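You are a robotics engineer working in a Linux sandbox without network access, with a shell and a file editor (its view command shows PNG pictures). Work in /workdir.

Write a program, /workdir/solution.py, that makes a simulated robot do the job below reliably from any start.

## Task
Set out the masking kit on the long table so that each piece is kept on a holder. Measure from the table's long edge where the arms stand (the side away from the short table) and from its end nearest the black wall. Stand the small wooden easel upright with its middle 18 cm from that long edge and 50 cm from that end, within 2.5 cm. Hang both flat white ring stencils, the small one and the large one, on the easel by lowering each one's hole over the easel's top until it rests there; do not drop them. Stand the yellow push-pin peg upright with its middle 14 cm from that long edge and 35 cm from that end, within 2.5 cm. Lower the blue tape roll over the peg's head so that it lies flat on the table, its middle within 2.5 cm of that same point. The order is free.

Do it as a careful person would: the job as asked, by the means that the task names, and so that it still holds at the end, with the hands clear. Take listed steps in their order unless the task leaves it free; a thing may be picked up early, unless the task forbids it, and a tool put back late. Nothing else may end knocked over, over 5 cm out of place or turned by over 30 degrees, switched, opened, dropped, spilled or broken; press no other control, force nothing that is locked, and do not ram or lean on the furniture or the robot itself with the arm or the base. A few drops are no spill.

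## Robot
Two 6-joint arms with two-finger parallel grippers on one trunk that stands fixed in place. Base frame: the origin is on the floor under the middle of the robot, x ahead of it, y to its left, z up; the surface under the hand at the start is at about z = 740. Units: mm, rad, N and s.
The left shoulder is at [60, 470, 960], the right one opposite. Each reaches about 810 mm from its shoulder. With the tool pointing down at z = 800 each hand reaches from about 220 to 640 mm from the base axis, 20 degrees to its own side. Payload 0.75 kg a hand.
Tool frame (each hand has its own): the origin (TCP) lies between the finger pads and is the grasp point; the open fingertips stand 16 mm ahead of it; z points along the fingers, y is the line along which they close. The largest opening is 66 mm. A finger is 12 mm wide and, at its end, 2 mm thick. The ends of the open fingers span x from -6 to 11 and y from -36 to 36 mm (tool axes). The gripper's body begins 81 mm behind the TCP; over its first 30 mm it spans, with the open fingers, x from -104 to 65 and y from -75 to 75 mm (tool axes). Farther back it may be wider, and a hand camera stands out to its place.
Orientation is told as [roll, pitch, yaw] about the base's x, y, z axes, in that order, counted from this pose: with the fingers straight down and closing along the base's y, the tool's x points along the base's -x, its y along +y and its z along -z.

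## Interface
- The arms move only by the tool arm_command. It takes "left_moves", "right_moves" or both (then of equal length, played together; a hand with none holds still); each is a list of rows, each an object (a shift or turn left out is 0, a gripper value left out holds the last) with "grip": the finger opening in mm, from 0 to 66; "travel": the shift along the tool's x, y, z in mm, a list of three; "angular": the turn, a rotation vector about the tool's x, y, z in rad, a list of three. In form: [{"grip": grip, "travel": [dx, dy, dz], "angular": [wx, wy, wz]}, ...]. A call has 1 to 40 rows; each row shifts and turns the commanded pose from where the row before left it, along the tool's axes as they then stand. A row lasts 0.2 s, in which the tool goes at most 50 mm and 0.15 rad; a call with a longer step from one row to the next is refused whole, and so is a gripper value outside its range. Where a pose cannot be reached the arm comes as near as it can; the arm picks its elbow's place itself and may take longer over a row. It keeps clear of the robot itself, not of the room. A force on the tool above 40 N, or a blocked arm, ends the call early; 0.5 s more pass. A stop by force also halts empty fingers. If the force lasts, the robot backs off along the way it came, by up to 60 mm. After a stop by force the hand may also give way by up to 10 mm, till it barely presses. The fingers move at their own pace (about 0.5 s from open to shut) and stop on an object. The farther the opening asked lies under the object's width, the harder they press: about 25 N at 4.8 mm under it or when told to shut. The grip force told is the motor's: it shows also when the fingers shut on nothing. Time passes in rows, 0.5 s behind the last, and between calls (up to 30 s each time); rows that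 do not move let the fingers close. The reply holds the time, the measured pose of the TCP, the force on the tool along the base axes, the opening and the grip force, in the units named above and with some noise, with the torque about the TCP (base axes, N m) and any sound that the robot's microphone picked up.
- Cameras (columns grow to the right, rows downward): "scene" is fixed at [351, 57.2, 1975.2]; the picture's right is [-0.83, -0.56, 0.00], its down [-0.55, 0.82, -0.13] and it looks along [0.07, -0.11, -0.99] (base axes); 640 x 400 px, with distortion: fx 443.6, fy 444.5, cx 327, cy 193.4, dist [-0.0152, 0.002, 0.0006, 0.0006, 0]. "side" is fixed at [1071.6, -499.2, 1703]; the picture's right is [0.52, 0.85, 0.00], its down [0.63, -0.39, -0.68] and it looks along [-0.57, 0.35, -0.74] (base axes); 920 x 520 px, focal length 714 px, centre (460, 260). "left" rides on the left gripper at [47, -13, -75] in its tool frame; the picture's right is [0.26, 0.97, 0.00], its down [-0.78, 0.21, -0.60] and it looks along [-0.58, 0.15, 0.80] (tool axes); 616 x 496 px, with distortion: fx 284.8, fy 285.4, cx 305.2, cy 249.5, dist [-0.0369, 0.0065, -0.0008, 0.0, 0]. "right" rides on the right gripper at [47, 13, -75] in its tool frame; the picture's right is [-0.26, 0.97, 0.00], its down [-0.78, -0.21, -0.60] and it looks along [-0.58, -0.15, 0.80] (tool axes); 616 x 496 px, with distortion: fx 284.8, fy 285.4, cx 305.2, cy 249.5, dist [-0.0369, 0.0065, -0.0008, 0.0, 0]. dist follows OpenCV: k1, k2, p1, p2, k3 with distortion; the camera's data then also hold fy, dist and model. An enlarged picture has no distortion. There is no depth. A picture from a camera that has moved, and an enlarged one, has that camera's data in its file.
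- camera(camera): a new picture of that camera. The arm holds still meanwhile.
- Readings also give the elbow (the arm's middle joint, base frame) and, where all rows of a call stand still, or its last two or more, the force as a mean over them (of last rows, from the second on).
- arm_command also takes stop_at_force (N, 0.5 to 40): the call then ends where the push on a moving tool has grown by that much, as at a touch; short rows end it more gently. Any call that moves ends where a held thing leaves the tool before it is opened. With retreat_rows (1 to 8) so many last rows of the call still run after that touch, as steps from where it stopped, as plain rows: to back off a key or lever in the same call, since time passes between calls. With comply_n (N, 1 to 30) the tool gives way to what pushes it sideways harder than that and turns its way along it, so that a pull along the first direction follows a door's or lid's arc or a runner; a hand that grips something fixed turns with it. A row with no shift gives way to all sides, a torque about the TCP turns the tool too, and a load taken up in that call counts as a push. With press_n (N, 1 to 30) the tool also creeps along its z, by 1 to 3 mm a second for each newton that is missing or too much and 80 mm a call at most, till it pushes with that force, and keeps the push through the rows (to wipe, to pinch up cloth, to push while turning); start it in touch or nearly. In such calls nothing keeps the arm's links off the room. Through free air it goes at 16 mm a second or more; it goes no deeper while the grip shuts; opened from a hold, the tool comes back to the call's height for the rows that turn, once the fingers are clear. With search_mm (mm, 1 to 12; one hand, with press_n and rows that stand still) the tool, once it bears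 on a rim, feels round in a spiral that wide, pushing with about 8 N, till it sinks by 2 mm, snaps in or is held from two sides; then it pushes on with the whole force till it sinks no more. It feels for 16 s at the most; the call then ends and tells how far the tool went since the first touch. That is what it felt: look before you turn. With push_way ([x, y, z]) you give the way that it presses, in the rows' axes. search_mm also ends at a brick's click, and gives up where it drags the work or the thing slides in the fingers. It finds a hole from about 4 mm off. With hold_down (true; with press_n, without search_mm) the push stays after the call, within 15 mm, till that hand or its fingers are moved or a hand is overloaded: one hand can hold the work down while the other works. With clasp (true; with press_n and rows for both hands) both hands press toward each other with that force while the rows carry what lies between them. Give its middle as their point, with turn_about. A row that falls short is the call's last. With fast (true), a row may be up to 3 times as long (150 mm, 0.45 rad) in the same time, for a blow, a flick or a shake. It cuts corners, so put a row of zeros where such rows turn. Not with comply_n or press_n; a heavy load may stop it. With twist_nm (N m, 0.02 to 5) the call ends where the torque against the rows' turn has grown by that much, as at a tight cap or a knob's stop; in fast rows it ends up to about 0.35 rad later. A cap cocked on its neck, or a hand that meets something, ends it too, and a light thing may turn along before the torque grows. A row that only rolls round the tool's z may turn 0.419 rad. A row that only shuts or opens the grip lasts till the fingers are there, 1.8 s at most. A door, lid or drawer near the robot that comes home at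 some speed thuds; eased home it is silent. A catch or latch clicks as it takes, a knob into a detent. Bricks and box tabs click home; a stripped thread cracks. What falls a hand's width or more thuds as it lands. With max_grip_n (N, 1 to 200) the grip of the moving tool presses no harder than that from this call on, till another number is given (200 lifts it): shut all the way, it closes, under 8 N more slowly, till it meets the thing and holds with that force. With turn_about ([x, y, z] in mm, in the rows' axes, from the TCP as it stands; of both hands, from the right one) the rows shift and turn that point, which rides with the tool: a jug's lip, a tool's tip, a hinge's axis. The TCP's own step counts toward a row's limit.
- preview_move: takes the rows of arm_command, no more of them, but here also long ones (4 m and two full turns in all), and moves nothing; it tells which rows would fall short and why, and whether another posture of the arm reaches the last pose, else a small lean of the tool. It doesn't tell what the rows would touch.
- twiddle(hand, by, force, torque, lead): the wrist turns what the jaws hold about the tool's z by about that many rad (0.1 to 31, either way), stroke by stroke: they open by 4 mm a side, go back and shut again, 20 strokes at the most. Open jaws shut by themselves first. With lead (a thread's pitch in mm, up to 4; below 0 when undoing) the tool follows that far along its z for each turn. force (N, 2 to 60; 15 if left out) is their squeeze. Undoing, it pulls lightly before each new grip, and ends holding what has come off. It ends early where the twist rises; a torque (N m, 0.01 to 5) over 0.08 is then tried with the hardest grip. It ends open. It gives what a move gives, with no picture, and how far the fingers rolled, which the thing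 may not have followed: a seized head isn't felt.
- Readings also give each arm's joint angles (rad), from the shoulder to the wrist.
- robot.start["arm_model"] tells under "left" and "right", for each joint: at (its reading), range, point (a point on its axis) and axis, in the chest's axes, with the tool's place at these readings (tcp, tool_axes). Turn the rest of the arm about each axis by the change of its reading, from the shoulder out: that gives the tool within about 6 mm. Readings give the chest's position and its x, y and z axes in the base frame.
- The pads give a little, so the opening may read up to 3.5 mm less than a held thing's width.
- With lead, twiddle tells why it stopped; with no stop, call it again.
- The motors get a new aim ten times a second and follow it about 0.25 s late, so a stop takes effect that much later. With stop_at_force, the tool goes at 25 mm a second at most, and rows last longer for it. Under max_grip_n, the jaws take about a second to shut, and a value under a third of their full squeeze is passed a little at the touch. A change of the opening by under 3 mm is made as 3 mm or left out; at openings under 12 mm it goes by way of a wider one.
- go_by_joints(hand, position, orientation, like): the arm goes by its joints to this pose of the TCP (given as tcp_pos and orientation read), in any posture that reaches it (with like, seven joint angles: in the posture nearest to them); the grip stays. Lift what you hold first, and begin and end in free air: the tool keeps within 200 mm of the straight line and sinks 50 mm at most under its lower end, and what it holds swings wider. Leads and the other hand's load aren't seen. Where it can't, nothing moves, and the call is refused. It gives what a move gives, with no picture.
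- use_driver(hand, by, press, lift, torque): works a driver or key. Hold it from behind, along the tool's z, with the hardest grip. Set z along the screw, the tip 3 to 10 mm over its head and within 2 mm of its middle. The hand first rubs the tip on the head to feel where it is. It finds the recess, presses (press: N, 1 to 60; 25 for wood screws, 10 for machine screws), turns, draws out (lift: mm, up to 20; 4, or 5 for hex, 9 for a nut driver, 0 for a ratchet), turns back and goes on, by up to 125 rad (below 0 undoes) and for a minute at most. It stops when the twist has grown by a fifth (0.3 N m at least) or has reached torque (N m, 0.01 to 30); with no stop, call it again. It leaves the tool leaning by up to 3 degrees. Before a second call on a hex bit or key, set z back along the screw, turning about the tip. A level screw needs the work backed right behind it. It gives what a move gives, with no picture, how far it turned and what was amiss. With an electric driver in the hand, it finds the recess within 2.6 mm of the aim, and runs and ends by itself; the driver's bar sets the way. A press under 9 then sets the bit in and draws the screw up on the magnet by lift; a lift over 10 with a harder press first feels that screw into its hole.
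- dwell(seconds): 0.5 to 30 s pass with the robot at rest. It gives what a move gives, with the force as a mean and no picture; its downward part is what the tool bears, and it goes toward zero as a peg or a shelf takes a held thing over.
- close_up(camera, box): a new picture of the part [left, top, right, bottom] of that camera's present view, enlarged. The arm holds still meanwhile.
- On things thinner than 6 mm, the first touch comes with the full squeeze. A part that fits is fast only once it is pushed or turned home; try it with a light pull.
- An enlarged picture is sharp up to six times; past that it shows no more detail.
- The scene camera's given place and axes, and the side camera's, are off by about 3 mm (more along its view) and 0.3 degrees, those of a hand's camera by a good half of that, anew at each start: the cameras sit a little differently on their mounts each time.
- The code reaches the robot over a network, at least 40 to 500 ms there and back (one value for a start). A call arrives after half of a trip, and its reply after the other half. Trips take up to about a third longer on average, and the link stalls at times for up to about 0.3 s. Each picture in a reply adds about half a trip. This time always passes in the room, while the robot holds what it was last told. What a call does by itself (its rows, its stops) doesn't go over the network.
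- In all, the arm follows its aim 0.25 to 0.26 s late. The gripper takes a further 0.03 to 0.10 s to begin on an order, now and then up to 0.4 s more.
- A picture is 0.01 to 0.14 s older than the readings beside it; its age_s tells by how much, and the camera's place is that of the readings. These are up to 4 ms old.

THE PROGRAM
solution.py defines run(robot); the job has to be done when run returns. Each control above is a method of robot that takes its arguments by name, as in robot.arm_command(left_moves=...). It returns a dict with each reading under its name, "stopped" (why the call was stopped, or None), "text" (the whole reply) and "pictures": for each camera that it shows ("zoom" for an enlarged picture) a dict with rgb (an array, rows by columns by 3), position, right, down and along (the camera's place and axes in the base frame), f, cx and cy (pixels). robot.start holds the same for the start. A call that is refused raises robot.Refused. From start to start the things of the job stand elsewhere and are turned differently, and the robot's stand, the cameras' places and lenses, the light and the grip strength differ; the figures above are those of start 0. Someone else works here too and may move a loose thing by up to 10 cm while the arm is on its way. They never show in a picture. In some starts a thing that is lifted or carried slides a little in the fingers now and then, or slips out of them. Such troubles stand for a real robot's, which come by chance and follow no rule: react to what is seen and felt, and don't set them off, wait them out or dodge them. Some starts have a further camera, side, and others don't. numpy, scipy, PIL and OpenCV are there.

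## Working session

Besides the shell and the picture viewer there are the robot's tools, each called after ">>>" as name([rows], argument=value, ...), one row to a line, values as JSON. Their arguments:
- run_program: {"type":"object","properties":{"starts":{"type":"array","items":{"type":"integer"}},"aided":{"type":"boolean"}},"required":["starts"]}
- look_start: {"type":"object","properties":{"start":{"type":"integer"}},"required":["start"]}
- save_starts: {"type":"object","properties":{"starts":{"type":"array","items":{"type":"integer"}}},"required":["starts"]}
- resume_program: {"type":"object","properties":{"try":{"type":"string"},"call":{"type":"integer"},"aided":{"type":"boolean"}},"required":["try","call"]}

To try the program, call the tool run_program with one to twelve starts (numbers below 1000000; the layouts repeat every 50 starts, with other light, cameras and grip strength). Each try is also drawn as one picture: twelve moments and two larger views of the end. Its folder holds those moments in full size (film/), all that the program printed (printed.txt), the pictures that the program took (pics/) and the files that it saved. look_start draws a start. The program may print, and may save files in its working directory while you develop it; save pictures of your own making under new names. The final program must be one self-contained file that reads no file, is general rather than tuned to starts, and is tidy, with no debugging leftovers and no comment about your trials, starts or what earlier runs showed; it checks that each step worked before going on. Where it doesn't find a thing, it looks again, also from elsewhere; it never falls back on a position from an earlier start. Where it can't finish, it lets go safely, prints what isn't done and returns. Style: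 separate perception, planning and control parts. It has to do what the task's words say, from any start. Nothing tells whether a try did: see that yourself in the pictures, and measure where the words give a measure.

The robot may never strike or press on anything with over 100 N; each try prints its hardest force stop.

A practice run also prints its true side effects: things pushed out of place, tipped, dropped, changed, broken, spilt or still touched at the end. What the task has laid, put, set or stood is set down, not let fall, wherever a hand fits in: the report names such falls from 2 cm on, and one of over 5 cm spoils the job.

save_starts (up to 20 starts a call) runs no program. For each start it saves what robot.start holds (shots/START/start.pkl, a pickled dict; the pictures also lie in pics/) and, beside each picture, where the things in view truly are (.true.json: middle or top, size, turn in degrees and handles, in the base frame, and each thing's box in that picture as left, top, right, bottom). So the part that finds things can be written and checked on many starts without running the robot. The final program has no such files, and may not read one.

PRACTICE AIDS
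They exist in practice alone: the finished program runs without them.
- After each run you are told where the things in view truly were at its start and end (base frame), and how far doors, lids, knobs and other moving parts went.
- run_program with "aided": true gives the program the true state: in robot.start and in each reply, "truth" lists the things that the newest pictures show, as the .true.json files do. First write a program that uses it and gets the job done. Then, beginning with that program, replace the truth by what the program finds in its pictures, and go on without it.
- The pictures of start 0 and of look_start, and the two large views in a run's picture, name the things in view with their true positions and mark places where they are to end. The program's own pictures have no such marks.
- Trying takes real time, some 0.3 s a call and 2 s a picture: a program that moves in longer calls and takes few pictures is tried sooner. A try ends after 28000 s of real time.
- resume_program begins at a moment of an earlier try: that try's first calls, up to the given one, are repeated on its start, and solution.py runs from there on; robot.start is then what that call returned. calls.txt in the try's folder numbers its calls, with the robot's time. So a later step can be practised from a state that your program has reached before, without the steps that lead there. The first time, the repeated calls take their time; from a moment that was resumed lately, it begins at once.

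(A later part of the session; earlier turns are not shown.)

```bash
cd /workdir; cat src/50_control.py; cat src/60_job.py
```

```text
# ======================================================================================
# Control
# ======================================================================================

class Arm:
    """Moves one arm to true poses. The soft joints stop short of their aim by their friction
    and sag under the arm's weight, so each aim leads its target by that much."""

    ROWS_PER_CALL, ROW_SHIFT, ROW_TURN = 40, 48.0, 0.14
    TRAVEL_HEIGHT = 220.0

    def __init__(self, robot, hand):
        self.robot, self.hand = robot, hand
        self.kin = Kinematics(robot.start, hand)
        self.read(robot.start)
        self.target = self.joints.copy()
        self.aim = self.kin.nominal(self.joints)
        self.way, self.trim = np.zeros(6), np.zeros(6)
        self.parked, self.trail = False, []

    def read(self, reply):
        """Takes in a reply; one that tells of an early end raises a Setback."""
        self.reply = reply
        self.joints = self.kin.solve(tool_reading(reply, self.hand))
        self.gap = reply[self.hand + "_finger_gap"]
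        if reply.get("stopped"):
            self.target, self.aim = self.joints.copy(), self.kin.nominal(self.joints)
            self.way = np.zeros(6)
            raise Setback(f"the {self.hand} arm {reply['stopped']}")

    @property
    def tool(self):
        return self.kin.tool(self.joints)

    @property
    def is_shut(self):
        return self.reply[self.hand + "_grip_force"] > 3

    def body(self):
        """The convex parts of the arm as it stands."""
        cube = box_corners(*[(-35, 35)] * 3)
        shoulder, elbow = carry(self.kin.base, np.array([self.kin.shoulder,
                                                         self.reply[self.hand + "_elbow"]]))
        wrist = (self.tool @ shift(z=-self.kin.hand))[:3, 3]
        return ([carry(self.tool, part) for part in gripper_corners(round(self.gap))]
                + [np.vstack([elbow + cube, end + cube]) for end in (shoulder, wrist)])

    def lead(self, joints):
        """What to add to a joint target so that the joint comes to rest on it."""
        wrist = self.kin.nominal(joints) @ shift(z=-100)
        load = np.linalg.norm(wrist[:2, 3] - self.kin.shoulder[:2]) / 450
        friction = np.array([0.002, 0.008 + 0.011 * load, 0.008, 0.002, 0.003, 0.002])
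        sag = np.array([0, -0.006 + 0.016 * load, 0, 0, 0.003, 0])
        return self.way * friction - sag + self.trim

    def send(self, aims, grip=None):
        """Plays a list of aims as rows."""
        rows, self.parked = [], False
        for aim in aims:
            size = max(distance(self.aim, aim) / self.ROW_SHIFT,
                       np.linalg.norm(turn_between(self.aim, aim)) / self.ROW_TURN)
            for step in (line_of_poses(self.aim, aim, 25) if size > 1 else [aim]):
                rows.append({"travel": (inverse(self.aim) @ step)[:3, 3].tolist(),
                             "angular": turn_between(self.aim, step).tolist()})
                self.aim = step
        if grip is not None:
            rows[0]["grip"] = float(grip)
        for first in range(0, len(rows), self.ROWS_PER_CALL):
            moves = {self.hand + "_moves": rows[first:first + self.ROWS_PER_CALL]}
            self.read(self.robot.arm_command(**moves))

    def play(self, postures, speed, grip=None):
        """Goes through joint postures, easing in and out, at up to `speed` mm/s."""
        postures = np.vstack([self.target, postures])
        steps = np.diff(postures, axis=0) * [450, 450, 350, 250, 250, 200]
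        length = np.r_[0, np.cumsum(np.linalg.norm(steps, axis=1) + 1e-6)]
        count = int(1.5 * length[-1] / (0.2 * speed)) + 2
        part = np.arange(1, count + 1) / count
        along = length[-1] * part ** 2 * (3 - 2 * part)
        ends = np.stack([np.interp(along, length, column) for column in postures.T], -1)
        self.trail.extend(ends)
        aims = []
        for index, posture in enumerate(ends):
            coming = ends[min(index + 2, count - 1)] - self.target
            self.way = np.where(np.abs(coming) > 0.003, np.sign(coming), self.way)
            self.target = posture
            aims.append(self.kin.nominal(posture + self.lead(posture)))
        self.send(aims, grip)

    def follow(self, poses, speed, grip=None):
        """Goes on straight lines through true poses."""
        postures = self.kin.joints(path_through([self.kin.tool(self.target), *poses]))
        if not np.isfinite(postures).all() or np.abs(np.diff(postures, axis=0)).max() > 1:
            raise Setback(f"the {self.hand} arm cannot follow its path")
        self.play(postures, speed, grip)

    def settle(self, tolerance=1.5, tries=6):
        """Trims the aim until the tool is on its target. For use in free air."""
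        for _ in range(tries):
            wanted = self.kin.tool(self.target)
            if (distance(wanted, self.tool) < tolerance
                    and np.linalg.norm(turn_between(wanted, self.tool)) < 0.02):
                return
            error = self.target - self.joints
            self.way = np.where(np.abs(error) > 0.003, np.sign(error), self.way)
            self.trim = np.clip(self.trim + 0.8 * error, -0.06, 0.06)
            self.send([self.kin.nominal(self.target + self.lead(self.target))])

    def jump(self, posture, splits=2):
        """Goes to a posture through free air; this also gives the aim a known value. Where the
        robot finds no way, it is sent half of the way first."""
        self.way, self.trim = np.sign(posture - self.joints), np.zeros(6)
        aimed = posture + self.lead(posture)
        aim = self.kin.nominal(aimed)
        angles = Rotation.from_matrix(aim[:3, :3] @ about(1, np.pi)).as_euler("xyz")
        self.parked = False
        try:
            self.read(self.robot.go_by_joints(
                hand=self.hand, position=aim[:3, 3].tolist(), orientation=angles.tolist(),
                like=np.insert(aimed, 2, 0).tolist()))
            self.target, self.aim = posture, aim
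        except self.robot.Refused as refusal:
            if not splits:
                raise Setback(f"the {self.hand} arm cannot get there: {refusal}") from None
            self.jump(self.above((self.joints + posture) / 2, self.TRAVEL_HEIGHT), splits - 1)
            self.jump(posture, splits - 1)

        self.send([self.aim], opening)

    def park(self):
        """Clears the scene camera's view of the table."""
        if not self.parked:
            side = np.sign(self.kin.shoulder[1])
            self.jump(self.kin.solve(self.kin.pointing(self.kin.shoulder + [160, 250 * side, 70])))
            self.parked = True

    def above(self, posture, height):
        """The posture swung up from the shoulder till the gripper is that high over the table."""
        postures = self.kin.swung_up(posture, np.arange(0, 0.8, 0.02))
        corners = carry(self.kin.tool(postures), np.vstack(gripper_corners(FULL_OPENING)))
        return postures[np.minimum(corners[..., 2].min(-1), TABLE_Z + height).argmax()]

    def hover(self, tool):
        """Goes over a pose, as low as the tallest thing allows, with the fingers wide open."""
        posture = self.kin.joints(tool)
        self.jump(self.above(posture, self.TRAVEL_HEIGHT))
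        self.play([self.above(posture, EASEL.height + 25)], 200, FULL_OPENING)

    def withdraw(self, length):
        """Backs away along the fingers and swings up."""
        postures = self.kin.joints(line_of_poses(self.tool, self.tool @ shift(z=-length)))
        postures = np.vstack([self.joints, postures[self.kin.slack(postures) > -0.1]])
        self.play(postures, 70)
        self.play([self.above(self.target, self.TRAVEL_HEIGHT)], 200)

    def grasp(self):
        """Shuts the fingers and begins a new trail."""
        self.set_grip(0)
        self.trail = [self.joints]

    def retrace(self):
        """Goes back along the trail to where the fingers were shut."""
        trail = np.array(self.trail)
        self.play(trail[np.linalg.norm(trail - self.joints, axis=1).argmin()::-1], 90)

    def relax(self):
        """Stays where the tool is, without pressing."""
        self.target, self.way = self.joints.copy(), np.zeros(6)
        self.send([self.kin.nominal(self.target + self.lead(self.target))])

    def touch_down(self, most):
        """Goes on downward in small steps until something holds the tool back."""
        for _ in range(int(most / 2)):
            before = self.tool[2, 3]
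            self.follow([raised(self.kin.tool(self.target), -2)], 40)
            lag = self.tool[2, 3] - self.kin.tool(self.target)[2, 3]
            if lag > 3 and before - self.tool[2, 3] < 0.5:
                break
        self.relax()


# ======================================================================================
# The job
# ======================================================================================

class Job:
    """Surveys the table, makes the next move, and repeats until nothing is left to do."""

    MAX_MOVES = 12
    # Where a hand looks at the table from: x, y to its own side, lean, roll.
    LOOKOUTS = ((520, 260, 0.5, -2.7), (420, 40, 0.2, -1.5), (320, 380, 0, 0),
                (460, 220, 0.2, 1.4), (520, 60, 0.6, 2.7))

    def __init__(self, robot):
        self.arms = [Arm(robot, hand) for hand in HANDS]
        self.cameras = Cameras(robot, self.arms)
        self.agenda, self.things, self.expected = None, {}, {}
        self.failures, self.set_aside = collections.Counter(), set()
        self.carrier = None

    def others(self, shape):
        return {other: frame for other, frame in self.things.items() if other is not shape}

    def park(self):
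        for arm in self.arms:
            arm.park()

    def tour(self):
        """Each hand in turn looks at the table from all its lookouts."""
        looks = []
        for arm in self.arms:
            side = np.sign(arm.kin.shoulder[1])
            for x, y, lean, roll in self.LOOKOUTS:
                tool = arm.kin.pointing([x, side * y, TABLE_Z + 230], lean, side * roll)
                arm.jump(arm.kin.solve(tool))
                looks.append((arm, self.cameras.hand_view(arm)))
            arm.park()
        return looks

    def learn_table(self):
        """Maps the table, calibrates the arms in that map and finds the marks."""
        self.park()
        table_map, views, sightings = TableMap(self.cameras.quarters()), [], []
        for arm, view in self.tour():
            matches = register(table_map, view)
            if matches is not None:
                views.append(view)
                sightings.append((arm, view.joints, matches))
        errors = calibrate(self.arms, sightings)
        good = [index for index, error in enumerate(errors) if error < 3]
        if any(sum(sightings[index][0] is arm for index in good) < 3 for arm in self.arms):
            raise Setback("a hand camera does not match the table")
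        calibrate(self.arms, [sightings[index] for index in good])
        self.agenda = Agenda(table_map.find_corner([views[index] for index in good]))

    def guesses(self, shape, look):
        """Poses in which a thing may be, the likeliest first; `look` gives a view to search."""
        if shape in self.expected:
            yield self.expected[shape]
        yield from search_table(shape, look().without(self.things))
        if shape in RINGS and EASEL in self.things:
            yield hanging_move(shape, self.things).goals[0]

    def confirm(self, shape, guess, view):
        """Notes a thing's pose if the view shows it near the guess."""
        view, is_expected = view.without(self.things), guess is self.expected.get(shape)
        if guess[2, 3] > TABLE_Z + 12:
            sighting = fit_pose(shape, pose(place=guess[:3, 3]), view, HANGING)
        else:
            sighting = fit_pose(shape, levelled(guess), view)
        if sighting.support > 0.65 and sighting.visible > (0.08 if is_expected else 0.15):
            self.things[shape] = self.expected[shape] = sighting.frame
        return shape in self.things

    def missing(self):
        """What is not found yet, first the things that may cover others."""
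        return [shape for shape in reversed(KIT) if shape not in self.things]

    def survey(self):
        """Finds all things with the arms out of the way. What the scene camera does not show
        at a second look either, the hands look for."""
        self.park()
        self.things = {}
        for _ in range(2):
            overview = functools.cache(self.cameras.overview)
            for shape in self.missing():
                any(self.confirm(shape, guess, self.cameras.close_view(shape, guess))
                    for guess in self.guesses(shape, overview))
        for _, view in self.tour() if self.missing() else []:
            for shape in self.missing():
                any(self.confirm(shape, guess, view) for guess in self.guesses(shape, lambda: view))

    def watch(self, handled):
        """Makes sure that the scene camera shows the other things where they were."""
        overview = self.cameras.overview()
        for shape, frame in self.others(handled).items():
            sighting = fit_pose(shape, frame, overview.without(self.others(shape)))
            if sighting.visible > 0.45 and sighting.support < 0.35:
                raise Setback(f"the {shape.name} is no longer where it was")

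    def check_place(self, arm, shape, frame):
        """Looks from the hand whether a thing is still there; gives its pose as the hand sees it."""
        view = self.cameras.hand_view(arm).without(self.others(shape))
        sighting = fit_pose(shape, frame, view)
        if sighting.visible < 0.15:
            return frame
        if sighting.support < 0.4 or apart(sighting.frame, frame) > 15:
            raise Setback(f"the {shape.name} is no longer where it was")
        return levelled(sighting.frame) if sighting.visible > 0.3 else frame

    def check_hold(self, arm, shape, hold):
        """Makes sure that a thing is in the fingers, and looks how it sits there now."""
        if not 2 < arm.gap < hold.width + 4:
            raise Setback(f"the fingers have lost the {shape.name}")
        view = self.cameras.hand_view(arm)
        tool = arm.kin.tool(view.joints)
        sighting = fit_held(shape, tool @ inverse(hold.frame), view, tool)
        if sighting.support > 0.6 and sighting.visible > 0.1:
            hold = dataclasses.replace(hold, frame=inverse(sighting.frame) @ tool)
        self.things[shape] = tool @ inverse(hold.frame)
        return hold

    def pick(self, shape, plan):
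        """Takes hold of a thing and lifts it a little; gives the hold as it has turned out."""
        arm, hold, frame = plan.arm, plan.hold, levelled(plan.start)
        approach = frame @ hold.frame @ shift(z=-APPROACH)
        arm.hover(approach)
        self.watch(shape)
        self.check_place(arm, shape, frame)
        arm.play([arm.kin.joints(approach)], 120)
        frame = self.check_place(arm, shape, frame)
        arm.follow([frame @ hold.frame @ shift(z=-25)], 70, hold.opening)
        arm.settle(2.5)
        frame = self.check_place(arm, shape, frame)
        arm.follow([frame @ hold.frame], 50)
        if shape in RINGS:
            arm.touch_down(12)
        else:
            arm.settle(2)
        self.check_place(arm, shape, frame)
        arm.grasp()
        if abs(arm.gap - hold.width + 1.5) > 4:
            raise Setback(f"the fingers missed the {shape.name}")
        self.carrier = arm
        height = (arm.tool - frame @ hold.frame)[2, 3]
        arm.follow([raised(arm.tool, CARRY_HEIGHT)], 60)
        return dataclasses.replace(hold, frame=raised(hold.frame, height))

    def bring(self, planner, arm, hold):
        """Carries the held thing over its goal, with a halt to look before the last stretch."""
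        shape = planner.move.shape
        for left_to_go in (shape.radius + 50, 0):
            hold = self.check_hold(arm, shape, hold)
            self.watch(shape)
            delivery = planner.delivery(arm, hold, arm.kin.tool(arm.target) @ inverse(hold.frame))
            if delivery is None:
                raise Setback(f"there is no way to carry the {shape.name}")
            goal, path = delivery
            far = np.linalg.norm(path[:, :2, 3] - goal[:2, 3], axis=1) >= left_to_go
            if far.any():
                arm.follow(path[:np.flatnonzero(far)[-1] + 1] @ hold.frame, 150)
        return goal, path[-1], self.check_hold(arm, shape, hold)

    def put(self, planner, arm, hold):
        """Brings the held thing to its goal, lowers it and lets go."""
        shape, base = planner.move.shape, planner.move.base
        goal, entry, hold = self.bring(planner, arm, hold)
        if base:
            seen = self.check_place(arm, base, levelled(self.things[base]))
            correction = shift(*(seen - self.things[base])[:2, 3])
            goal, entry = correction @ goal, correction @ entry
            arm.follow([entry @ hold.frame], 60)
            arm.settle(2.5)
        arm.follow([raised(goal, 14) @ hold.frame], 70)
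        arm.settle(2)
        hold = self.check_hold(arm, shape, hold)
        arm.follow([goal @ hold.frame], 30)
        arm.settle(2, tries=1)
        self.expected[shape], self.carrier = goal, None
        arm.set_grip(hold.width + RELEASE)
        arm.withdraw(APPROACH)

    def choose(self):
        """The planner and the plan of the next move, or None."""
        moves = self.agenda.moves(self.things)
        asides = [move for move in self.agenda.aside_moves(self.things)
                  if moves and move.shape not in self.set_aside]
        for move in moves + asides:
            planner = Planner(self.arms, self.things, move)
            plan = planner.plan(self.failures)
            if plan is not None:
                return planner, plan
        return None

    def make_move(self, planner, plan):
        try:
            self.put(planner, plan.arm, self.pick(planner.move.shape, plan))
        except Setback:
            self.failures[plan.arm, plan.hold] += 1
            raise
        if planner.move.is_aside:
            self.set_aside.add(planner.move.shape)
        else:
            self.set_aside.clear()

    def back_off(self, arm):
        """Sets a held thing down where it was taken, lets go and lifts the hand clear."""
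        if arm is self.carrier and arm.gap > 2:
            arm.retrace()
        self.carrier = None
        if arm.is_shut:
            arm.set_grip(min(arm.gap + RELEASE, FULL_OPENING))
        arm.withdraw(50)

    def recover(self):
        for arm in self.arms:
            for _ in range(0 if arm.parked else 4):
                with contextlib.suppress(Setback):
                    self.back_off(arm)
                    break

    def run(self):
        for moves_left in range(self.MAX_MOVES, -1, -1):
            try:
                if self.agenda is None:
                    self.learn_table()
                self.survey()
                choice = self.choose() if moves_left else None
                if choice is None:
                    break
                self.make_move(*choice)
            except Setback as setback:
                print(f"Setback: {setback}.")
                self.recover()
        undone = self.agenda.undone(self.things) if self.agenda else KIT
        print("Not done: " + ", ".join(shape.name for shape in undone) if undone else "Done.")


def run(robot):
    Job(robot).run()
```

```bash
cd /workdir; cat dev/hooks.py; cat dev/stats.py; cat dev/fits.py; cat dev/t_dist.py; cat dev/t_plan.py; cat dev/lib.py; ls runs | tail -40
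```

```text
# ---- development hooks (not part of the final program) ----
import pickle, time, traceback, zlib
np.set_printoptions(suppress=True, linewidth=200, precision=1)
_log = open('log.txt', 'w', buffering=1)
_state = {'n': 0, 't': 0.0, 'robot': None, 'fits': [], 'truth': []}
def LOG(*a): print(f"[{_state['t']:6.1f}]", *a, file=_log)
def _desc(f): return f"{f[:3,3]-[0,0,TABLE_Z]} yaw {np.degrees(heading(f)):.0f} tilt {np.degrees(tilt_of(f)):.1f}"
def _overlay(shape, frame, view, text, guess=None):
    pts, _ = shape.outline(frame, view.eye)
    px = view.project(carry(frame, pts))
    lo, hi = np.maximum(px.min(0) - 40, 0), np.minimum(px.max(0) + 40, view.rgb.shape[1::-1])
    c, k = (lo + hi) / 2, 400 / max(np.max(hi - lo), 60)
    M = np.array([[k, 0, 200 - k * c[0]], [0, k, 200 - k * c[1]]])
    im = view.rgb.copy(); im[view.clear < 0.5] = im[view.clear < 0.5] * 0.75 + [45, 0, 45]
    im = cv2.warpAffine(im.clip(0, 255).astype(np.uint8), M, (400, 400))
    *_, found, vis = find_edges(shape, frame, view, 2)
    for p, f, v in zip(px, found, vis):
        cv2.circle(im, tuple(int(round(x)) for x in (p - c) * k + 200), 1, (0, 255, 0) if f else (255, 0, 0) if v else (0, 120, 255), -1)
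    cv2.putText(im, text, (3, 14), 0, 0.45, (0, 0, 0), 3); cv2.putText(im, text, (3, 14), 0, 0.45, (255, 255, 0), 1)
    return im
_fit = fit_pose
def fit_pose(shape, guess, view, *a, **k):
    s = _fit(shape, guess, view, *a, **k)
    _state['n'] += 1
    import sys; who = sys._getframe(1).f_code.co_name
    if who == 'fit_held': who = 'check_hold' if a[0] is GRIPPED else 'slide'
    LOG(f"  fit#{_state['n']} {shape.name} sup {s.support:.2f} vis {s.visible:.2f}", _desc(s.frame), 'd', s.frame[:3, 3] - guess[:3, 3], 'rot', np.degrees(turn_between(guess, s.frame)), who)
    if who != 'watch' or s.support < 0.7:
        cv2.imwrite(f"fit_{_state['n']:03d}_0.jpg", _overlay(shape, s.frame, view, f"#{_state['n']} {shape.name} {s.support:.2f}/{s.visible:.2f} {who}")[..., ::-1])
    _state['fits'].append(dict(n=_state['n'], name=shape.name, who=who, guess=guess, frame=s.frame, place=view.place, pic=view.pic, support=s.support, visible=s.visible,
        clear=zlib.compress(np.packbits(view.clear > 0.5).tobytes()), pivot=a[1] if len(a) > 1 else None, hanging=bool(a) and a[0] is HANGING, truth=_state['truth'][-1][1] if _state['truth'] else None, t=_state['t']))
    return s
def _wrap(cls, name, after=None, before=None):
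    f = getattr(cls, name)
    def g(self, *a, **k):
        if before: before(self, *a, **k)
        r = f(self, *a, **k)
        if after: after(self, r, *a, **k)
        return r
    setattr(cls, name, g)
_wrap(View, '__init__', lambda v, r, *a: setattr(v, 'pic', _state.get('pic', 0)))
def _armlog(tag):
    def f(arm, r, *a, **k):
        w = arm.kin.tool(arm.target)
        LOG(f"  {arm.hand} {tag} at", arm.tool[:3, 3] - [0, 0, TABLE_Z], 'err', arm.tool[:3, 3] - w[:3, 3], f"{np.degrees(np.linalg.norm(turn_between(w, arm.tool))):.1f}deg gap {arm.gap} gf {arm.reply[arm.hand+'_grip_force']} F", arm.reply[arm.hand + '_wrist_force'], f'bend {arm.joints[2]-arm.kin.crook:.2f}')
    return f
for _n in ('touch_down', 'follow', 'settle', 'set_grip', 'hover', 'relax', 'retrace', 'withdraw'): _wrap(Arm, _n, _armlog(_n))
def _read(arm, r, reply):
    _state['t'] = reply['time']
    if reply.get('stopped'): LOG('STOPPED', reply['stopped'])
    extra = [l for l in reply.get('text', '').split('\n') if l and not l.startswith(('time', 'left', 'right', 'chest'))]
    if extra and reply['time'] > 0: LOG('TEXT', extra)
_wrap(Arm, 'read', before=lambda arm, reply: _read(arm, None, reply))
def _plan(pl, plan, *a):
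    LOG('PLAN', pl.move.shape.name, 'aside' * pl.move.is_aside, plan and (plan.arm.hand, plan.hold.width, round(plan.hold.cost, 1), f'lean {180-np.degrees(tilt_of(plan.hold.frame)):.0f}', _desc(plan.start)))
_wrap(Planner, 'plan', _plan)
_wrap(Job, 'survey', lambda j, r: LOG('SURVEY', *[f'\n      {s.name}: {_desc(f)}' for s, f in j.things.items()]))
_wrap(Job, 'learn_table', lambda j, r: LOG('CORNER', _desc(j.agenda.corner), 'base', j.arms[0].kin.base[:3, 3], [(np.degrees(a.kin.offsets), a.kin.mount[:3, 3]) for a in j.arms]))
_wrap(Job, 'put', lambda j, r, pl, *a: LOG('PUT', pl.move.shape.name, _desc(j.expected[pl.move.shape])))
_wrap(Setback, '__init__', lambda s, r, *a: LOG('SETBACK', *a))
_cal = calibrate
def calibrate(arms, s):
    e = _cal(arms, s); LOG('CAL', np.round(e, 1).tolist(), [len(x[2][0]) for x in s]); return e
class _Spy:
    def __init__(self, robot): self._r = robot; self.start = robot.start; self.Refused = robot.Refused; self.n = 0; self.pics = []
    def __getattr__(self, name):
        f = getattr(self._r, name)
        def g(**k):
            try: r = f(**k)
            except self.Refused as e: LOG('REFUSED', name, e, k if name == 'go_by_joints' else ''); raise
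            self.n += 1
            if r.get('truth'):
                tr = r['truth']; tr = tr['things'] if isinstance(tr, dict) else tr
                _state['truth'].append((self.n, tr))
                line = ' '.join(f"{t['name'][:6]}{[int(c) for c in t['centre']]} y{t.get('yaw')} t{t.get('tilt')}" for t in tr if t['name'][:4] in ('mini', 'circ', 'canv', 'mask') and t['centre'][1] < 600)
                if line != _state.get('line'): LOG('    truth', line)
                _state['line'] = line
            if r.get('pictures'): _state['pic'] = _state.get('pic', 0) + 1; LOG(f'    call {self.n} picture', list(r['pictures']))
            return r
        return g
def run(robot):
    t0 = time.time(); job = Job(_Spy(robot))
    try: job.run()
    except Exception: traceback.print_exc(); LOG(traceback.format_exc())
    LOG('END real', round(time.time() - t0), 'cpu', round(time.process_time()))
    pickle.dump({'fits': _state['fits'], 'truth': _state['truth'], 'kin': [(a.kin.base, a.kin.offsets, a.kin.mount, a.kin.seat) for a in job.arms]}, open('dbg.pkl', 'wb'))
import sys,glob,re,numpy as np
def parse(l):
    out={}
    for m in re.finditer(r'(mini e|circle|canvas|maskin)\[(-?\d+), (-?\d+), (-?\d+)\] y(\S+) t(\S+)',l):
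        out.setdefault(m[1],[]).append(np.array([float(x) if x!='None' else 0 for x in m.groups()[1:]]))
    return out
key={'easel':'mini e','peg':'canvas','tape':'maskin','large':'circle','small':'circle'}
for d in sorted(sum((glob.glob(f'/workdir/runs/{a}*') for a in sys.argv[1:]),[])):
    L=open(d+'/log.txt').read().split('\n'); cur={}; hist=[]; out=[]
    for l in L:
        if ' truth ' in l: cur={**cur,**parse(l)}
        hist.append(cur)
    start=0
    for i,l in enumerate(L):
        if ' PLAN ' in l: start=i
        if ' PUT ' in l:
            name=l.split('PUT ')[1].split()[0]
            j=max(k for k in range(i) if 'set_grip' in L[k])
            k=max(k for k in range(j) if ' truth ' not in L[k])
            a,b=hist[k].get(key[name]),hist[i].get(key[name])
            if not a or not b: continue
            goal=np.array([float(x) for x in re.search(r'\[([^\]]*)\] yaw',l)[1].split()])+[0,0,740]
            A=min(a,key=lambda t:np.linalg.norm(t[:3]-goal)); B=min(b,key=lambda t:np.linalg.norm(t[:3]-goal))
            s=f"{name[:2]} fall{A[2]-B[2]:3.0f} t{A[4]:2.0f}"
            if name in('large','small'):
                e0,e1=hist[start].get('mini e'),hist[i].get('mini e')
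                tm=max(h['mini e'][0][4] for h in hist[start:i] if 'mini e' in h)
                s+=f"/{l.split('tilt ')[1][:-2]:>2} push{np.linalg.norm((e0[0]-e1[0])[:2]):3.0f} et{tm:.0f}"
            else: s+=f" mv{np.linalg.norm((A-B)[:2]):2.0f}"
            out.append(s)
    print(d.split('/')[-1].ljust(13),' | '.join(out))
import sys,glob,pickle,zlib,json,numpy as np,cv2,types
sys.path.insert(0,'/workdir/dev')
def load_src():
    m=types.ModuleType('S'); sys.modules['S']=m
    exec(compile(''.join(open(f).read() for f in sorted(glob.glob('/workdir/src/*.py'))),'src','exec'),m.__dict__); return m
S=load_src()
SH={s.name:s for s in S.KIT}
def load(d):
    D=pickle.load(open(d+'/dbg.pkl','rb'))
    pics=[p for p in sorted(glob.glob(d+'/pics/*.png')) if not p.split('/')[-1].startswith('000_')]
    for f in D['fits']: f['file']=pics[f['pic']-1]
    return D
def view(f):
    j=json.load(open(f['file'][:-4]+'.json')); j['rgb']=cv2.imread(f['file'])[...,::-1]
    v=S.View(j); v.place=f['place']
    v.clear=np.unpackbits(np.frombuffer(zlib.decompress(f['clear']),np.uint8))[:v.clear.size].reshape(v.clear.shape).astype(np.float32)
    return v
def truth(f,name=None):
    name=name or f['name']
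    key={'easel':'mini','peg':'canv','tape roll':'mask'}.get(name,'circ')
    ts=[t for t in f['truth'] or [] if t['name'].startswith(key) and t['centre'][1]<600]
    if key=='circ': ts=[t for t in ts if (max(t['size'])>115)==(name=='large ring')]
    return ts[0] if ts else None
MID={'easel':70,'peg':15,'tape roll':12,'large ring':2,'small ring':2}
def centre(name,frame): return frame[:3,3]+frame[:3,2]*MID[name]
def carries(D):
    out=[];last=None
    for f in D['fits']:
        if f['who']=='confirm': last=None
        if f['who']=='check_hold':
            if last!=f['name']: out.append([])
            out[-1].append(f); last=f['name']
    return out
def offset(D):
    e=[np.array(truth(f)['centre'])-centre(f['name'],f['frame']) for f in D['fits'] if f['who']=='check_place' and f['support']>0.8 and f['visible']>0.3 and truth(f)]
    return np.median(e,0)
exec(open('/workdir/dev/t_plan.py').read().split("if __name__")[0])
def disturbed(seed):
    rng=np.random.default_rng(seed); i=seed%30
    arms,things,ag=setup(i)
    order=[EASEL,PEG,TAPE,LARGE_RING,SMALL_RING]; k=rng.integers(5)
    for s in order[:k]:
        if s is EASEL: things[s]=on_table(*ag.marks[s][:2,3],heading(things[s])+rng.uniform(-.6,.6))
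        elif s is LARGE_RING: things[s]=pose(place=[*things[EASEL][:2,3],775])
        else: things[s]=ag.marks[s].copy()
    s=order[k]
    for _ in range(200):
        a,r=rng.uniform(0,2*np.pi),rng.uniform(45,100)
        f=shift(r*np.cos(a),r*np.sin(a))@things[s]
        others=np.vstack([o.balls_at(g) for o,g in things.items() if o is not s])
        c=(inverse(ag.corner)@f)[:2,3]
        if load_gap(f[None],s.balls,others)[0]>5 and min(apart(f,g)-o.radius*0.8-s.radius*0.8 for o,g in things.items() if o is not s)>0 and c.min()>s.radius*0.6: break
    things[s]=f
    return arms,things,ag,f'{i} {s.name} {f[:2,3].round()}'
if __name__=='__main__':
    for seed in range(*map(int,sys.argv[1:])):
        arms,things,ag,text=disturbed(seed)
        u,seq=simulate(arms,things,ag,False)
        print(seed,'FAIL' if u else 'aside' if any('*' in x for x in seq) else 'ok',text,u,' | '.join(seq),flush=True)
exec(open('/workdir/dev/lib.py').read())
def simulate(arms,things,ag,verbose=True):
    j=Job.__new__(Job);j.arms,j.things,j.agenda,j.failures,j.set_aside=arms,things,ag,collections.Counter(),set();seq=[]
    for n in range(12):
        t0=time.time();c=j.choose()
        if c is None: break
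        pl,plan=c;move=pl.move
        goal,path=pl.delivery(plan.arm,plan.hold,raised(plan.start,25))
        T0,T1=plan.start@plan.hold.frame,goal@plan.hold.frame;kin=plan.arm.kin
        k=[j for j,g in enumerate(move.goals) if np.allclose(g,goal)][0]
        pc,qc=pl.pick_costs(plan.arm,plan.hold,plan.start[None])[0],pl.put_costs(plan.arm,plan.hold)[k]
        bend=min((kin.joints(path@plan.hold.frame)[:,2]).min(),kin.joints(withdrawal(T0))[:,2].min())-kin.crook
        seq.append(f"{move.shape.name[:5]}{'*'*move.is_aside}:{plan.arm.hand[0]}{plan.hold.width:.0f}/{180-np.degrees(tilt_of(T0)):.0f} c{pc:.1f}+{qc:.1f} b{bend:.1f}")
        if verbose: print(f'  {move.shape.name:10s} {plan.arm.hand:5s} w{plan.hold.width:4.0f} hc{plan.hold.cost:.1f} pick{pc:.1f} put{qc:.1f} lean {180-np.degrees(tilt_of(T0)):.0f}/{180-np.degrees(tilt_of(T1)):.0f} tilt {np.degrees(tilt_of(goal)):.0f} z {goal[2,3]-740:.0f} hmax {height_of(path,pl.load).max():.0f} n{len(path)} yaw {np.degrees(heading(goal)):.0f} bend {bend:.2f} {time.time()-t0:.1f}s')
        if move.is_aside: j.set_aside.add(move.shape)
        else: j.set_aside.clear()
        things[move.shape]=goal if move.shape not in RINGS or move.is_aside else pose(place=[*things[EASEL][:2,3],740+(35 if move.shape is LARGE_RING else 76)])
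    return [s.name for s in ag.undone(things)],seq
if __name__=='__main__':
  for i in map(int,sys.argv[1:]):
    u,seq=simulate(*setup(i),verbose=len(sys.argv)<5);print(i,u,' | '.join(seq),flush=True)
import sys,pickle,json,time,glob
exec(compile(''.join(open(f).read() for f in sorted(glob.glob('/workdir/src/*.py'))),'/tmp/all.py','exec'))
open('/tmp/all.py','w').write(''.join(open(f).read() for f in sorted(glob.glob('/workdir/src/*.py'))))
np.set_printoptions(suppress=True,linewidth=200,precision=1)
def truth(i):
    T={}
    for f in glob.glob(f'/workdir/shots/{i}/pics/*.true.json'):
        for t in json.load(open(f))['things']:
            if 'centre' in t and t['centre'][1]<600:
                T[{'mini easel':EASEL,'canvas riser':PEG,'masking tape roll':TAPE}.get(t['name']) or (LARGE_RING if t['size'][0]>120 else SMALL_RING)]=t
    return T
class R: pass
def true_corner(i):
    for t in json.load(open(glob.glob(f'/workdir/shots/{i}/pics/*scene.true.json')[0]))['things']:
        if 'top' in t: return on_table(t['top'][0]-380,t['top'][1]-465)
def setup(i):
    r=R();r.start=pickle.load(open(f'/workdir/shots/{i}/start.pkl','rb'))
    arms=[Arm(r,h) for h in HANDS]
    things={s:on_table(*t['centre'][:2],np.radians(t['yaw'])) for s,t in truth(i).items()}
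    return arms,things,Agenda(true_corner(i))
008_start7
008_start8
009_start5
009_start7
010_start10
010_start11
010_start12
010_start13
010_start18
010_start2
010_start20
010_start28
010_start3
010_start6
010_start8
010_start9
011_start14
011_start15
011_start16
011_start17
011_start19
011_start21
011_start22
011_start23
011_start24
011_start25
011_start26
011_start4
012_start0
012_start1
012_start107
012_start113
012_start158
012_start206
012_start268
012_start27
012_start29
012_start69
012_start72
012_start74
```

```bash
cd /workdir; d=$(ls -d runs/012*268*); echo $d; ls $d | head -20; cat $d/log.txt 2>/dev/null | head -70; cat $d/printed.txt | head
```

```text
runs/012_start268
calls.txt
dbg.pkl
film
film.png
fit_001_0.jpg
fit_002_0.jpg
fit_003_0.jpg
fit_004_0.jpg
fit_005_0.jpg
fit_010_0.jpg
fit_011_0.jpg
fit_012_0.jpg
fit_013_0.jpg
fit_014_0.jpg
fit_015_0.jpg
fit_020_0.jpg
fit_021_0.jpg
fit_026_0.jpg
fit_027_0.jpg
fit_028_0.jpg
[   0.0]     truth mini e[517, 250, 810] y137.0 t0 circle[260, 161, 742] y180.0 t0 circle[265, 310, 742] y180.0 t0 canvas[575, 21, 755] y134.0 t0 maskin[384, -340, 752] y26.0 t0
[   6.3]     call 3 picture ['zoom']
[   6.3]     call 4 picture ['zoom']
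[   6.3]     call 5 picture ['zoom']
[   6.3]     call 6 picture ['zoom']
[  11.9]     call 8 picture ['left']
[  14.3]     call 10 picture ['left']
[  17.2]     call 12 picture ['left']
[  19.7]     call 14 picture ['left']
[  22.2]     call 16 picture ['left']
[  28.8]     call 19 picture ['right']
[  31.2]     call 21 picture ['right']
[  34.2]     call 23 picture ['right']
[  36.7]     call 25 picture ['right']
[  39.2]     call 27 picture ['right']
[  42.8] CAL [0.4, 0.2, 0.8, 0.3, 0.2, 0.2, 0.2, 0.2, 0.2, 0.2] [64, 75, 37, 96, 73, 58, 71, 22, 85, 86]
[  42.8] CAL [0.4, 0.2, 0.8, 0.3, 0.2, 0.2, 0.2, 0.2, 0.2, 0.2] [64, 75, 37, 96, 73, 58, 71, 22, 85, 86]
[  42.8] CORNER [ 216.7 -413.7    0. ] yaw -0 tilt 0.0 base [-8.7 -8.6  0.9] [(array([ 0.7,  0.2, -0.3, -0.8, -0.7, -1.1]), array([-0.5, -0.2,  0.4])), (array([-0.7, -0.4,  0.8,  1.4, -0.5,  0.5]), array([-0.5,  0.1,  1. ]))]
[  42.8]     call 29 picture ['scene']
[  42.8]     call 30 picture ['zoom']
[  42.8]   fit#1 small ring sup 1.00 vis 1.00 [252.9 155.7  -0. ] yaw 0 tilt 0.1 d [-1.1 -0.3 -0. ] rot [-0.1  0.1  0. ] confirm
[  42.8]     call 31 picture ['zoom']
[  42.8]   fit#2 large ring sup 1.00 vis 1.00 [258.3 304.1  -0.2] yaw 0 tilt 0.2 d [ 0.3  0.1 -0.2] rot [-0.2  0.1  0. ] confirm
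[  42.8]     call 32 picture ['zoom']
[  42.8]   fit#3 tape roll sup 0.96 vis 1.00 [ 375.9 -346.1    0. ] yaw -0 tilt 0.1 d [1.9 1.9 0. ] rot [-0.   0.1 -0. ] confirm
[  42.8]     call 33 picture ['zoom']
[  42.8]   fit#4 peg sup 1.00 vis 0.80 [568.2  14.7   0. ] yaw -0 tilt 0.1 d [-1.8 -1.3  0. ] rot [-0.1  0.1 -0. ] confirm
[  42.8]     call 34 picture ['zoom']
[  42.8]   fit#5 easel sup 0.96 vis 0.56 [510.6 243.7  -0.1] yaw 137 tilt 0.3 d [ 0.6 -0.3 -0.1] rot [ 0.3 -0.1 -3. ] confirm
[  42.8] SURVEY 
      small ring: [252.9 155.7  -0. ] yaw 0 tilt 0.1 
      large ring: [258.3 304.1  -0.2] yaw 0 tilt 0.2 
      tape roll: [ 375.9 -346.1    0. ] yaw -0 tilt 0.1 
      peg: [568.2  14.7   0. ] yaw -0 tilt 0.1 
      easel: [510.6 243.7  -0.1] yaw 137 tilt 0.3
[  42.8] PLAN easel  ('left', 30, 0.0, 'lean 0', '[510.6 243.7  -0.1] yaw 137 tilt 0.3')
[  62.3]   left hover at [514.  247.5 201. ] err [-0.7 -0.6 -6. ] 0.6deg gap 66.0 gf 0.1 F [-1.2, 0.4, 4.3] bend 0.91
[  62.3]     call 37 picture ['scene']
[  62.3]   fit#6 small ring sup 1.00 vis 1.00 [252.5 156.3  -0.1] yaw 0 tilt 0.1 d [-0.4  0.6 -0. ] rot [-0. -0.  0.] watch
[  62.3]   fit#7 large ring sup 1.00 vis 1.00 [257.8 304.8  -0.2] yaw 0 tilt 0.2 d [-0.5  0.7 -0.1] rot [-0.1 -0.1 -0. ] watch
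[  62.3]   fit#8 tape roll sup 0.96 vis 1.00 [ 376.2 -346.    -0. ] yaw -0 tilt 0.1 d [ 0.3  0.1 -0.1] rot [-0.  0. -0.] watch
[  62.3]   fit#9 peg sup 1.00 vis 0.80 [568.5  15.   -0. ] yaw -0 tilt 0.1 d [ 0.3  0.3 -0. ] rot [0. 0. 0.] watch
[  62.3]     call 38 picture ['left']
[  62.3]   fit#10 easel sup 0.97 vis 0.64 [510.4 243.4  -0.1] yaw 137 tilt 0.2 d [-0.2 -0.3 -0.1] rot [-0.2  0.   0.3] check_place
[  64.9]     call 40 picture ['left']
[  64.9]   fit#11 easel sup 0.95 vis 0.64 [510.5 243.5  -0.1] yaw 137 tilt 0.3 d [-0.  -0.2 -0.1] rot [-0.3  0.1  0.3] check_place
[  67.8]   left follow at [511.2 248.8 152.4] err [-3.4  0.9 -9.6] 1.1deg gap 58.0 gf 0.0 F [4.1, -2.0, 6.6] bend 1.02
[  69.9]   left settle at [515.3 247.3 161.8] err [ 0.7 -0.6 -0.2] 0.2deg gap 58.0 gf 0.1 F [-2.0, 1.0, -8.9] bend 1.01
[  69.9]     call 44 picture ['left']
[  69.9]   fit#12 easel sup 0.90 vis 0.50 [510.6 243.6  -0.1] yaw 137 tilt 0.2 d [ 0.   0.1 -0.1] rot [ 0.2  0.1 -0.2] check_place
[  72.4]   left follow at [514.8 247.7 138.2] err [ 0.1 -0.3  1.2] 0.3deg gap 58.0 gf 0.0 F [4.4, -2.4, 6.1] bend 1.04
[  72.4]   left settle at [514.8 247.7 138.2] err [ 0.1 -0.3  1.2] 0.3deg gap 58.0 gf 0.0 F [4.4, -2.4, 6.1] bend 1.04
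[  72.4]     call 46 picture ['left']
[  72.4]   fit#13 easel sup 0.97 vis 0.49 [510.5 243.7  -0.1] yaw 137 tilt 0.2 d [-0.1  0.2 -0.1] rot [ 0.1  0.1 -0.1] check_place
[  72.4]     truth mini e[516, 250, 810] y137.0 t0 circle[260, 161, 742] y180.0 t0 circle[265, 310, 742] y180.0 t0 canvas[575, 21, 755] y134.0 t0 maskin[384, -340, 752] y26.0 t0
[  74.8]   left set_grip at [514.5 248.1 137.4] err [-0.1  0.1  0.4] 0.4deg gap 29.6 gf 28.8 F [2.5, -1.8, 7.2] bend 1.04
[  74.8]     truth mini e[516, 250, 823] y137.0 t1 circle[260, 161, 742] y180.0 t0 circle[265, 310, 742] y180.0 t0 canvas[575, 21, 755] y134.0 t0 maskin[384, -340, 752] y26.0 t0
[  76.6]   left follow at [514.9 247.7 163.3] err [ 0.4 -0.4  0.9] 0.1deg gap 23.6 gf 29.0 F [-2.4, 0.2, -8.9] bend 1.00
[  76.6]     call 49 picture ['left']
[  76.6]   fit#14 easel sup 0.71 vis 0.37 [507.3 239.3  25.8] yaw 137 tilt 0.5 d [-2.5 -4.1 -0.3] rot [ 0.  -0.  -0.6] check_hold
[  76.6]   fit#15 easel sup 0.77 vis 0.50 [509.2 243.8  16.7] yaw 137 tilt 3.7 d [-0.6  0.5 -9.4] rot [-4.  -0.7 -0. ] slide
[  76.6]     truth mini e[516, 250, 824] y137.0 t1 circle[260, 161, 742] y180.0 t0 circle[265, 310, 742] y180.0 t0 canvas[575, 21, 755] y134.0 t0 maskin[384, -340, 752] y26.0 t0
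[  76.6]     call 50 picture ['scene']
[  76.6]   fit#16 small ring sup 1.00 vis 1.00 [252.4 156.3  -0.1] yaw 0 tilt 0.1 d [-0.5  0.6 -0.1] rot [-0.1 -0.   0. ] watch
[  76.6]   fit#17 large ring sup 1.00 vis 1.00 [257.8 304.8  -0.2] yaw 0 tilt 0.2 d [-0.5  0.7 -0.1] rot [-0.1 -0.1 -0. ] watch
[  76.6]   fit#18 tape roll sup 0.96 vis 1.00 [ 376.2 -346.    -0. ] yaw -0 tilt 0.1 d [ 0.3  0.1 -0.1] rot [0. 0. 0.] watch
[  76.6]   fit#19 peg sup 1.00 vis 0.80 [568.5  14.9  -0. ] yaw -0 tilt 0.1 d [ 0.2  0.2 -0. ] rot [0. 0. 0.] watch
[  76.6]     truth mini e[478, 198, 826] y141.0 t1 circle[260, 161, 742] y180.0 t0 circle[265, 310, 742] y180.0 t0 canvas[575, 21, 755] y134.0 t0 maskin[384, -340, 752] y26.0 t0
[  80.1]   left follow at [476.8 196.5 166.9] err [0.5 2.1 1.7] 0.3deg gap 23.6 gf 29.0 F [19.7, -12.5, -0.5] bend 1.05
[  80.1]     call 52 picture ['left']
Done.
```

```bash
cd /workdir; python dev/stats.py 010 011 012 | cut -c1-150; for d in runs/01[012]*; do echo -n "$(basename $d): "; grep "PLAN easel" $d/log.txt | sed 's/.*PLAN easel//' | cut -c1-40 | tr '\n' ' '; grep -A400 "PLAN easel" $d/log.txt | sed '/PUT easel/q' | grep -o "gap [0-9.]* gf [12]" | awk '{print $2}' | uniq | tr '\n' ' ';  grep -A400 "PLAN easel" $d/log.txt | sed '/PUT easel/q' | grep -o "mini e\[[^]]*\] y[^ ]* t[0-9]*" | sed 's/.* t//' | sort -n | tail -1; done
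```

```text
010_start10   ea fall  1 t 1 mv 1 | pe fall  0 t 1 mv 0 | ta fall  0 t 0 mv 0 | la fall  7 t30/24 push  2 et1 | sm fall  5 t25/24 push  4 et0
010_start11   ea fall  0 t 0 mv 0 | pe fall  5 t 2 mv 3 | ta fall  1 t 0 mv 0 | la fall  5 t26/24 push  2 et2 | sm fall  4 t25/24 push  2 et0
010_start12   ea fall  2 t 1 mv 2 | pe fall  0 t 0 mv 0 | ta fall  0 t 0 mv 1 | la fall  4 t11/ 8 push  3 et5 | sm fall  0 t17/16 push  4 et0
010_start13   ea fall  2 t 2 mv 2 | pe fall  1 t 4 mv 1 | ta fall  2 t 1 mv 1 | la fall 13 t28/16 push  1 et0 | sm fall  4 t25/24 push  2 et0
010_start18   ea fall  3 t 5 mv10 | pe fall  1 t 3 mv 1 | ta fall  0 t 1 mv 0 | la fall  4 t26/24 push  4 et7 | sm fall  4 t25/24 push  3 et0
010_start2    ea fall  0 t 0 mv 0 | pe fall  0 t 3 mv 1 | ta fall  1 t 1 mv 0 | la fall  9 t30/24 push  2 et0 | sm fall  3 t24/24 push  4 et0
010_start20   ea fall  2 t 2 mv 1 | pe fall  1 t 3 mv 0 | ta fall  3 t 0 mv 0 | la fall  5 t25/24 push  7 et6 | sm fall  0 t 8/ 8 push  2 et0
010_start28   ea fall  0 t 0 mv 1 | pe fall  0 t 2 mv 0 | ta fall  0 t 1 mv 0 | la fall  5 t26/24 push  3 et8 | sm fall  1 t 1/ 0 push  0 et0 | sm fal
010_start3    ea fall  4 t 2 mv 2 | pe fall  0 t 1 mv 0 | ta fall  0 t 1 mv 0 | la fall  2 t10/ 8 push  2 et5 | sm fall  2 t18/16 push  4 et2
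010_start6    ea fall  3 t 0 mv 3 | pe fall  0 t 2 mv 0 | ta fall  1 t 1 mv 0 | la fall 10 t30/24 push  2 et2 | sm fall  4 t25/24 push  3 et0
010_start8    ea fall  1 t 1 mv 1 | pe fall  3 t 2 mv 3 | ta fall  0 t 1 mv 0 | la fall  8 t10/ 8 push  1 et9 | sm fall  4 t24/24 push  2 et0
010_start9    ea fall  1 t 0 mv 0 | pe fall  0 t 1 mv 0 | ta fall  2 t 0 mv 1 | la fall  4 t10/ 8 push  1 et4 | sm fall  2 t17/16 push  2 et0
011_start14   ea fall  1 t 1 mv 2 | pe fall  2 t 0 mv 1 | ta fall  0 t 0 mv 0 | la fall  6 t25/24 push  2 et9 | sm fall  3 t24/24 push  6 et0
011_start15   ea fall  1 t 0 mv 1 | pe fall  3 t 1 mv 1 | ta fall  1 t 0 mv 0 | la fall  7 t26/24 push  2 et3 | sm fall  5 t24/24 push  1 et0
011_start16   ea fall  1 t 0 mv 0 | pe fall  2 t 0 mv 1 | ta fall  3 t 1 mv 1 | la fall  4 t25/24 push  2 et4 | sm fall  3 t24/24 push  5 et0
011_start17   ea fall  0 t 0 mv 1 | pe fall  0 t 0 mv 0 | ta fall  1 t 0 mv 1 | la fall  6 t25/24 push  1 et1 | sm fall  0 t16/16 push  3 et0
011_start19   ea fall  0 t 0 mv 0 | pe fall  0 t 1 mv 0 | ta fall  0 t 0 mv 1 | la fall  4 t26/24 push 10 et7 | sm fall  3 t24/24 push  2 et0
011_start21   ea fall  0 t 0 mv 1 | pe fall  0 t 0 mv 0 | ta fall  0 t 0 mv 0 | la fall  2 t11/ 8 push  1 et2 | sm fall  1 t18/16 push  4 et0
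011_start22   ea fall  1 t 0 mv 1 | pe fall  0 t 0 mv 1 | ta fall  0 t 0 mv 0 | la fall 14 t32/24 push  5 et12 | sm fall  5 t24/24 push  3 et0
011_start23   ea fall  0 t 0 mv 0 | pe fall  0 t 0 mv 0 | ta fall  0 t 1 mv 1 | la fall  4 t24/24 push  4 et0 | sm fall  4 t24/24 push  2 et0
011_start24   ea fall  4 t 0 mv 4 | pe fall  0 t 2 mv 1 | ta fall  0 t 0 mv 0 | la fall  7 t17/16 push  5 et14 | sm fall  0 t16/16 push  2 et0
011_start25   ea fall  0 t 0 mv 0 | pe fall  0 t 0 mv 0 | ta fall  0 t 0 mv 0 | la fall  5 t26/24 push  3 et7 | sm fall  3 t25/24 push  6 et0
011_start26   ea fall  2 t 1 mv 2 | pe fall  0 t 0 mv 0 | ta fall  0 t 0 mv 1 | la fall  8 t25/24 push  3 et1 | sm fall  5 t25/24 push  2 et0
011_start4    ea fall  0 t 0 mv 0 | pe fall  0 t 0 mv 0 | ta fall  0 t 0 mv 0 | la fall  5 t26/24 push  4 et8 | sm fall  3 t24/24 push  1 et0
012_start0    ea fall  0 t 0 mv 1 | pe fall  0 t 0 mv 1 | ta fall  0 t 0 mv 0 | la fall  7 t25/24 push  1 et9 | sm fall  5 t24/24 push  2 et0
012_start1    ea fall  0 t 0 mv 0 | pe fall  0 t 0 mv 0 | ta fall  0 t 0 mv 0 | la fall  7 t 9/ 8 push  2 et0 | sm fall  1 t15/16 push  0 et0
012_start107  ea fall  0 t 0 mv 0 | pe fall  2 t 0 mv 0 | ta fall  0 t 1 mv 0 | la fall 11 t24/24 push  0 et0 | sm fall  5 t24/24 push  0 et0
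012_start113  ea fall  1 t 0 mv 0 | pe fall  1 t 1 mv 0 | ta fall  0 t 0 mv 0 | la fall  4 t25/24 push  2 et9 | sm fall  6 t24/24 push  1 et1
012_start158  ea fall  0 t 0 mv 0 | pe fall  0 t 0 mv 1 | ta fall  0 t 0 mv 0 | la fall  4 t 8/ 8 push  2 et1 | sm fall  4 t24/24 push  5 et0
012_start206  ea fall  2 t 0 mv 3 | pe fall  1 t 0 mv 1 | ta fall  1 t 0 mv 1 | la fall  8 t25/24 push  0 et0 | sm fall  5 t16/16 push  3 et0
012_start268  ea fall  0 t 1 mv 6 | pe fall  2 t 0 mv 1 | ta fall  0 t 0 mv 0 | la fall  6 t25/24 push  2 et8 | sm fall  0 t16/16 push  1 et0
012_start27   ea fall  1 t 1 mv 1 | pe fall  0 t 0 mv 0 | ta fall  1 t 1 mv 0 | la fall  9 t24/24 push  1 et0 | sm fall  4 t23/24 push  1 et0
012_start29   ea fall  0 t 0 mv 0 | pe fall  3 t 0 mv 1 | ta fall  0 t 0 mv 0 | la fall  8 t25/24 push  6 et3 | sm fall  5 t23/24 push  0 et0
012_start69   ea fall  0 t 0 mv 0 | pe fall  1 t 1 mv 1 | ta fall  0 t 0 mv 0 | la fall  8 t25/24 push  4 et7 | sm fall  4 t24/24 push  3 et0
012_start72   ea fall  0 t 0 mv 0 | pe fall  0 t 0 mv 1 | ta fall  0 t 1 mv 0 | la fall  9 t25/24 push  3 et1 | sm fall  3 t24/24 push  2 et0
012_start74   ea fall  0 t 0 mv 0 | pe fall  0 t 1 mv 1 | ta fall  0 t 0 mv 0 | la fall  7 t 7/ 8 push  1 et0 | sm fall  2 t16/16 push  1 et0
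010_start10:   ('right', 6.6, 1.2, 'lean 50', '[585.7 1
010_start11:   ('left', 6.6, 1.5, 'lean 35', '[627.3  5.8 1
010_start12:   ('left', 6.6, 2.0, 'lean 65', '[590.   1
010_start13:   ('right', 6.6, 1.2, 'lean 50', '[578.3   ('right', 6.6, 1.2, 'lean 50', '[496.7 2
010_start18:   ('left', 30, 0.0, 'lean 0', '[519.3 25 30.2 7
010_start2:   ('left', 30, 0.0, 'lean 0', '[454.2 18 1
010_start20:   ('left', 6.6, 1.5, 'lean 35', '[642.9  2
010_start28:   ('left', 6.6, 2.2, 'lean 50', '[641.7  5.5 1
010_start3:   ('left', 6.6, 1.2, 'lean 50', '[530.8  3
010_start6:   ('left', 6.6, 2.0, 'lean 65', '[657.7  5.7 0
010_start8:   ('left', 6.6, 1.2, 'lean 50', '[613.7  5.8 1
010_start9:   ('left', 6.6, 1.2, 'lean 50', '[568.2  5.5 1
011_start14:   ('right', 30, 2.0, 'lean 40', '[494.4  1
011_start15:   ('left', 6.6, 2.5, 'lean 36', '[654.1  5.7 0
011_start16:   ('left', 6.6, 1.5, 'lean 35', '[623.   1
011_start17:   ('right', 6.6, 2.0, 'lean 65', '[574.4 5.8 0
011_start19:   ('left', 6.6, 1.2, 'lean 50', '[623.1  5.8 1
011_start21:   ('right', 6.6, 1.5, 'lean 35', '[547.4 5.6 1
011_start22:   ('left', 6.6, 1.2, 'lean 50', '[502.8  1
011_start23:   ('right', 6.6, 1.2, 'lean 50', '[432.  1
011_start24:   ('left', 6.6, 1.2, 'lean 50', '[665.9  1
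011_start25:   ('right', 6.6, 1.2, 'lean 50', '[493.5 1
011_start26:   ('right', 6.6, 1.2, 'lean 50', '[436.8 1
011_start4:   ('left', 30, 1.0, 'lean 20', '[464.3 2 1
012_start0:   ('left', 6.6, 1.2, 'lean 50', '[566.5  5.5 1
012_start1:   ('left', 6.6, 1.5, 'lean 35', '[597.5  5.8 0
012_start107:   ('left', 6.6, 2.2, 'lean 51', '[582.7  1
012_start113:   ('right', 6.6, 1.2, 'lean 50', '[576.4   ('right', 6.6, 2.2, 'lean 50', '[635.7 5.8 1
012_start158:   ('right', 6.6, 2.2, 'lean 50', '[610.6 5.6 1
012_start206:   ('left', 6.6, 2.0, 'lean 65', '[657.4  0
012_start268:   ('left', 30, 0.0, 'lean 0', '[510.6 24 29.6 23.6 24.0 1
012_start27:   ('left', 6.6, 1.2, 'lean 50', '[609.5  1
012_start29:   ('left', 6.6, 1.2, 'lean 50', '[628.4  0
012_start69:   ('left', 6.6, 1.2, 'lean 50', '[612.2  0
012_start72:   ('left', 6.6, 1.2, 'lean 50', '[503.   3.4 2
012_start74:   ('left', 6.6, 1.2, 'lean 50', '[666.2  5.6 0
```

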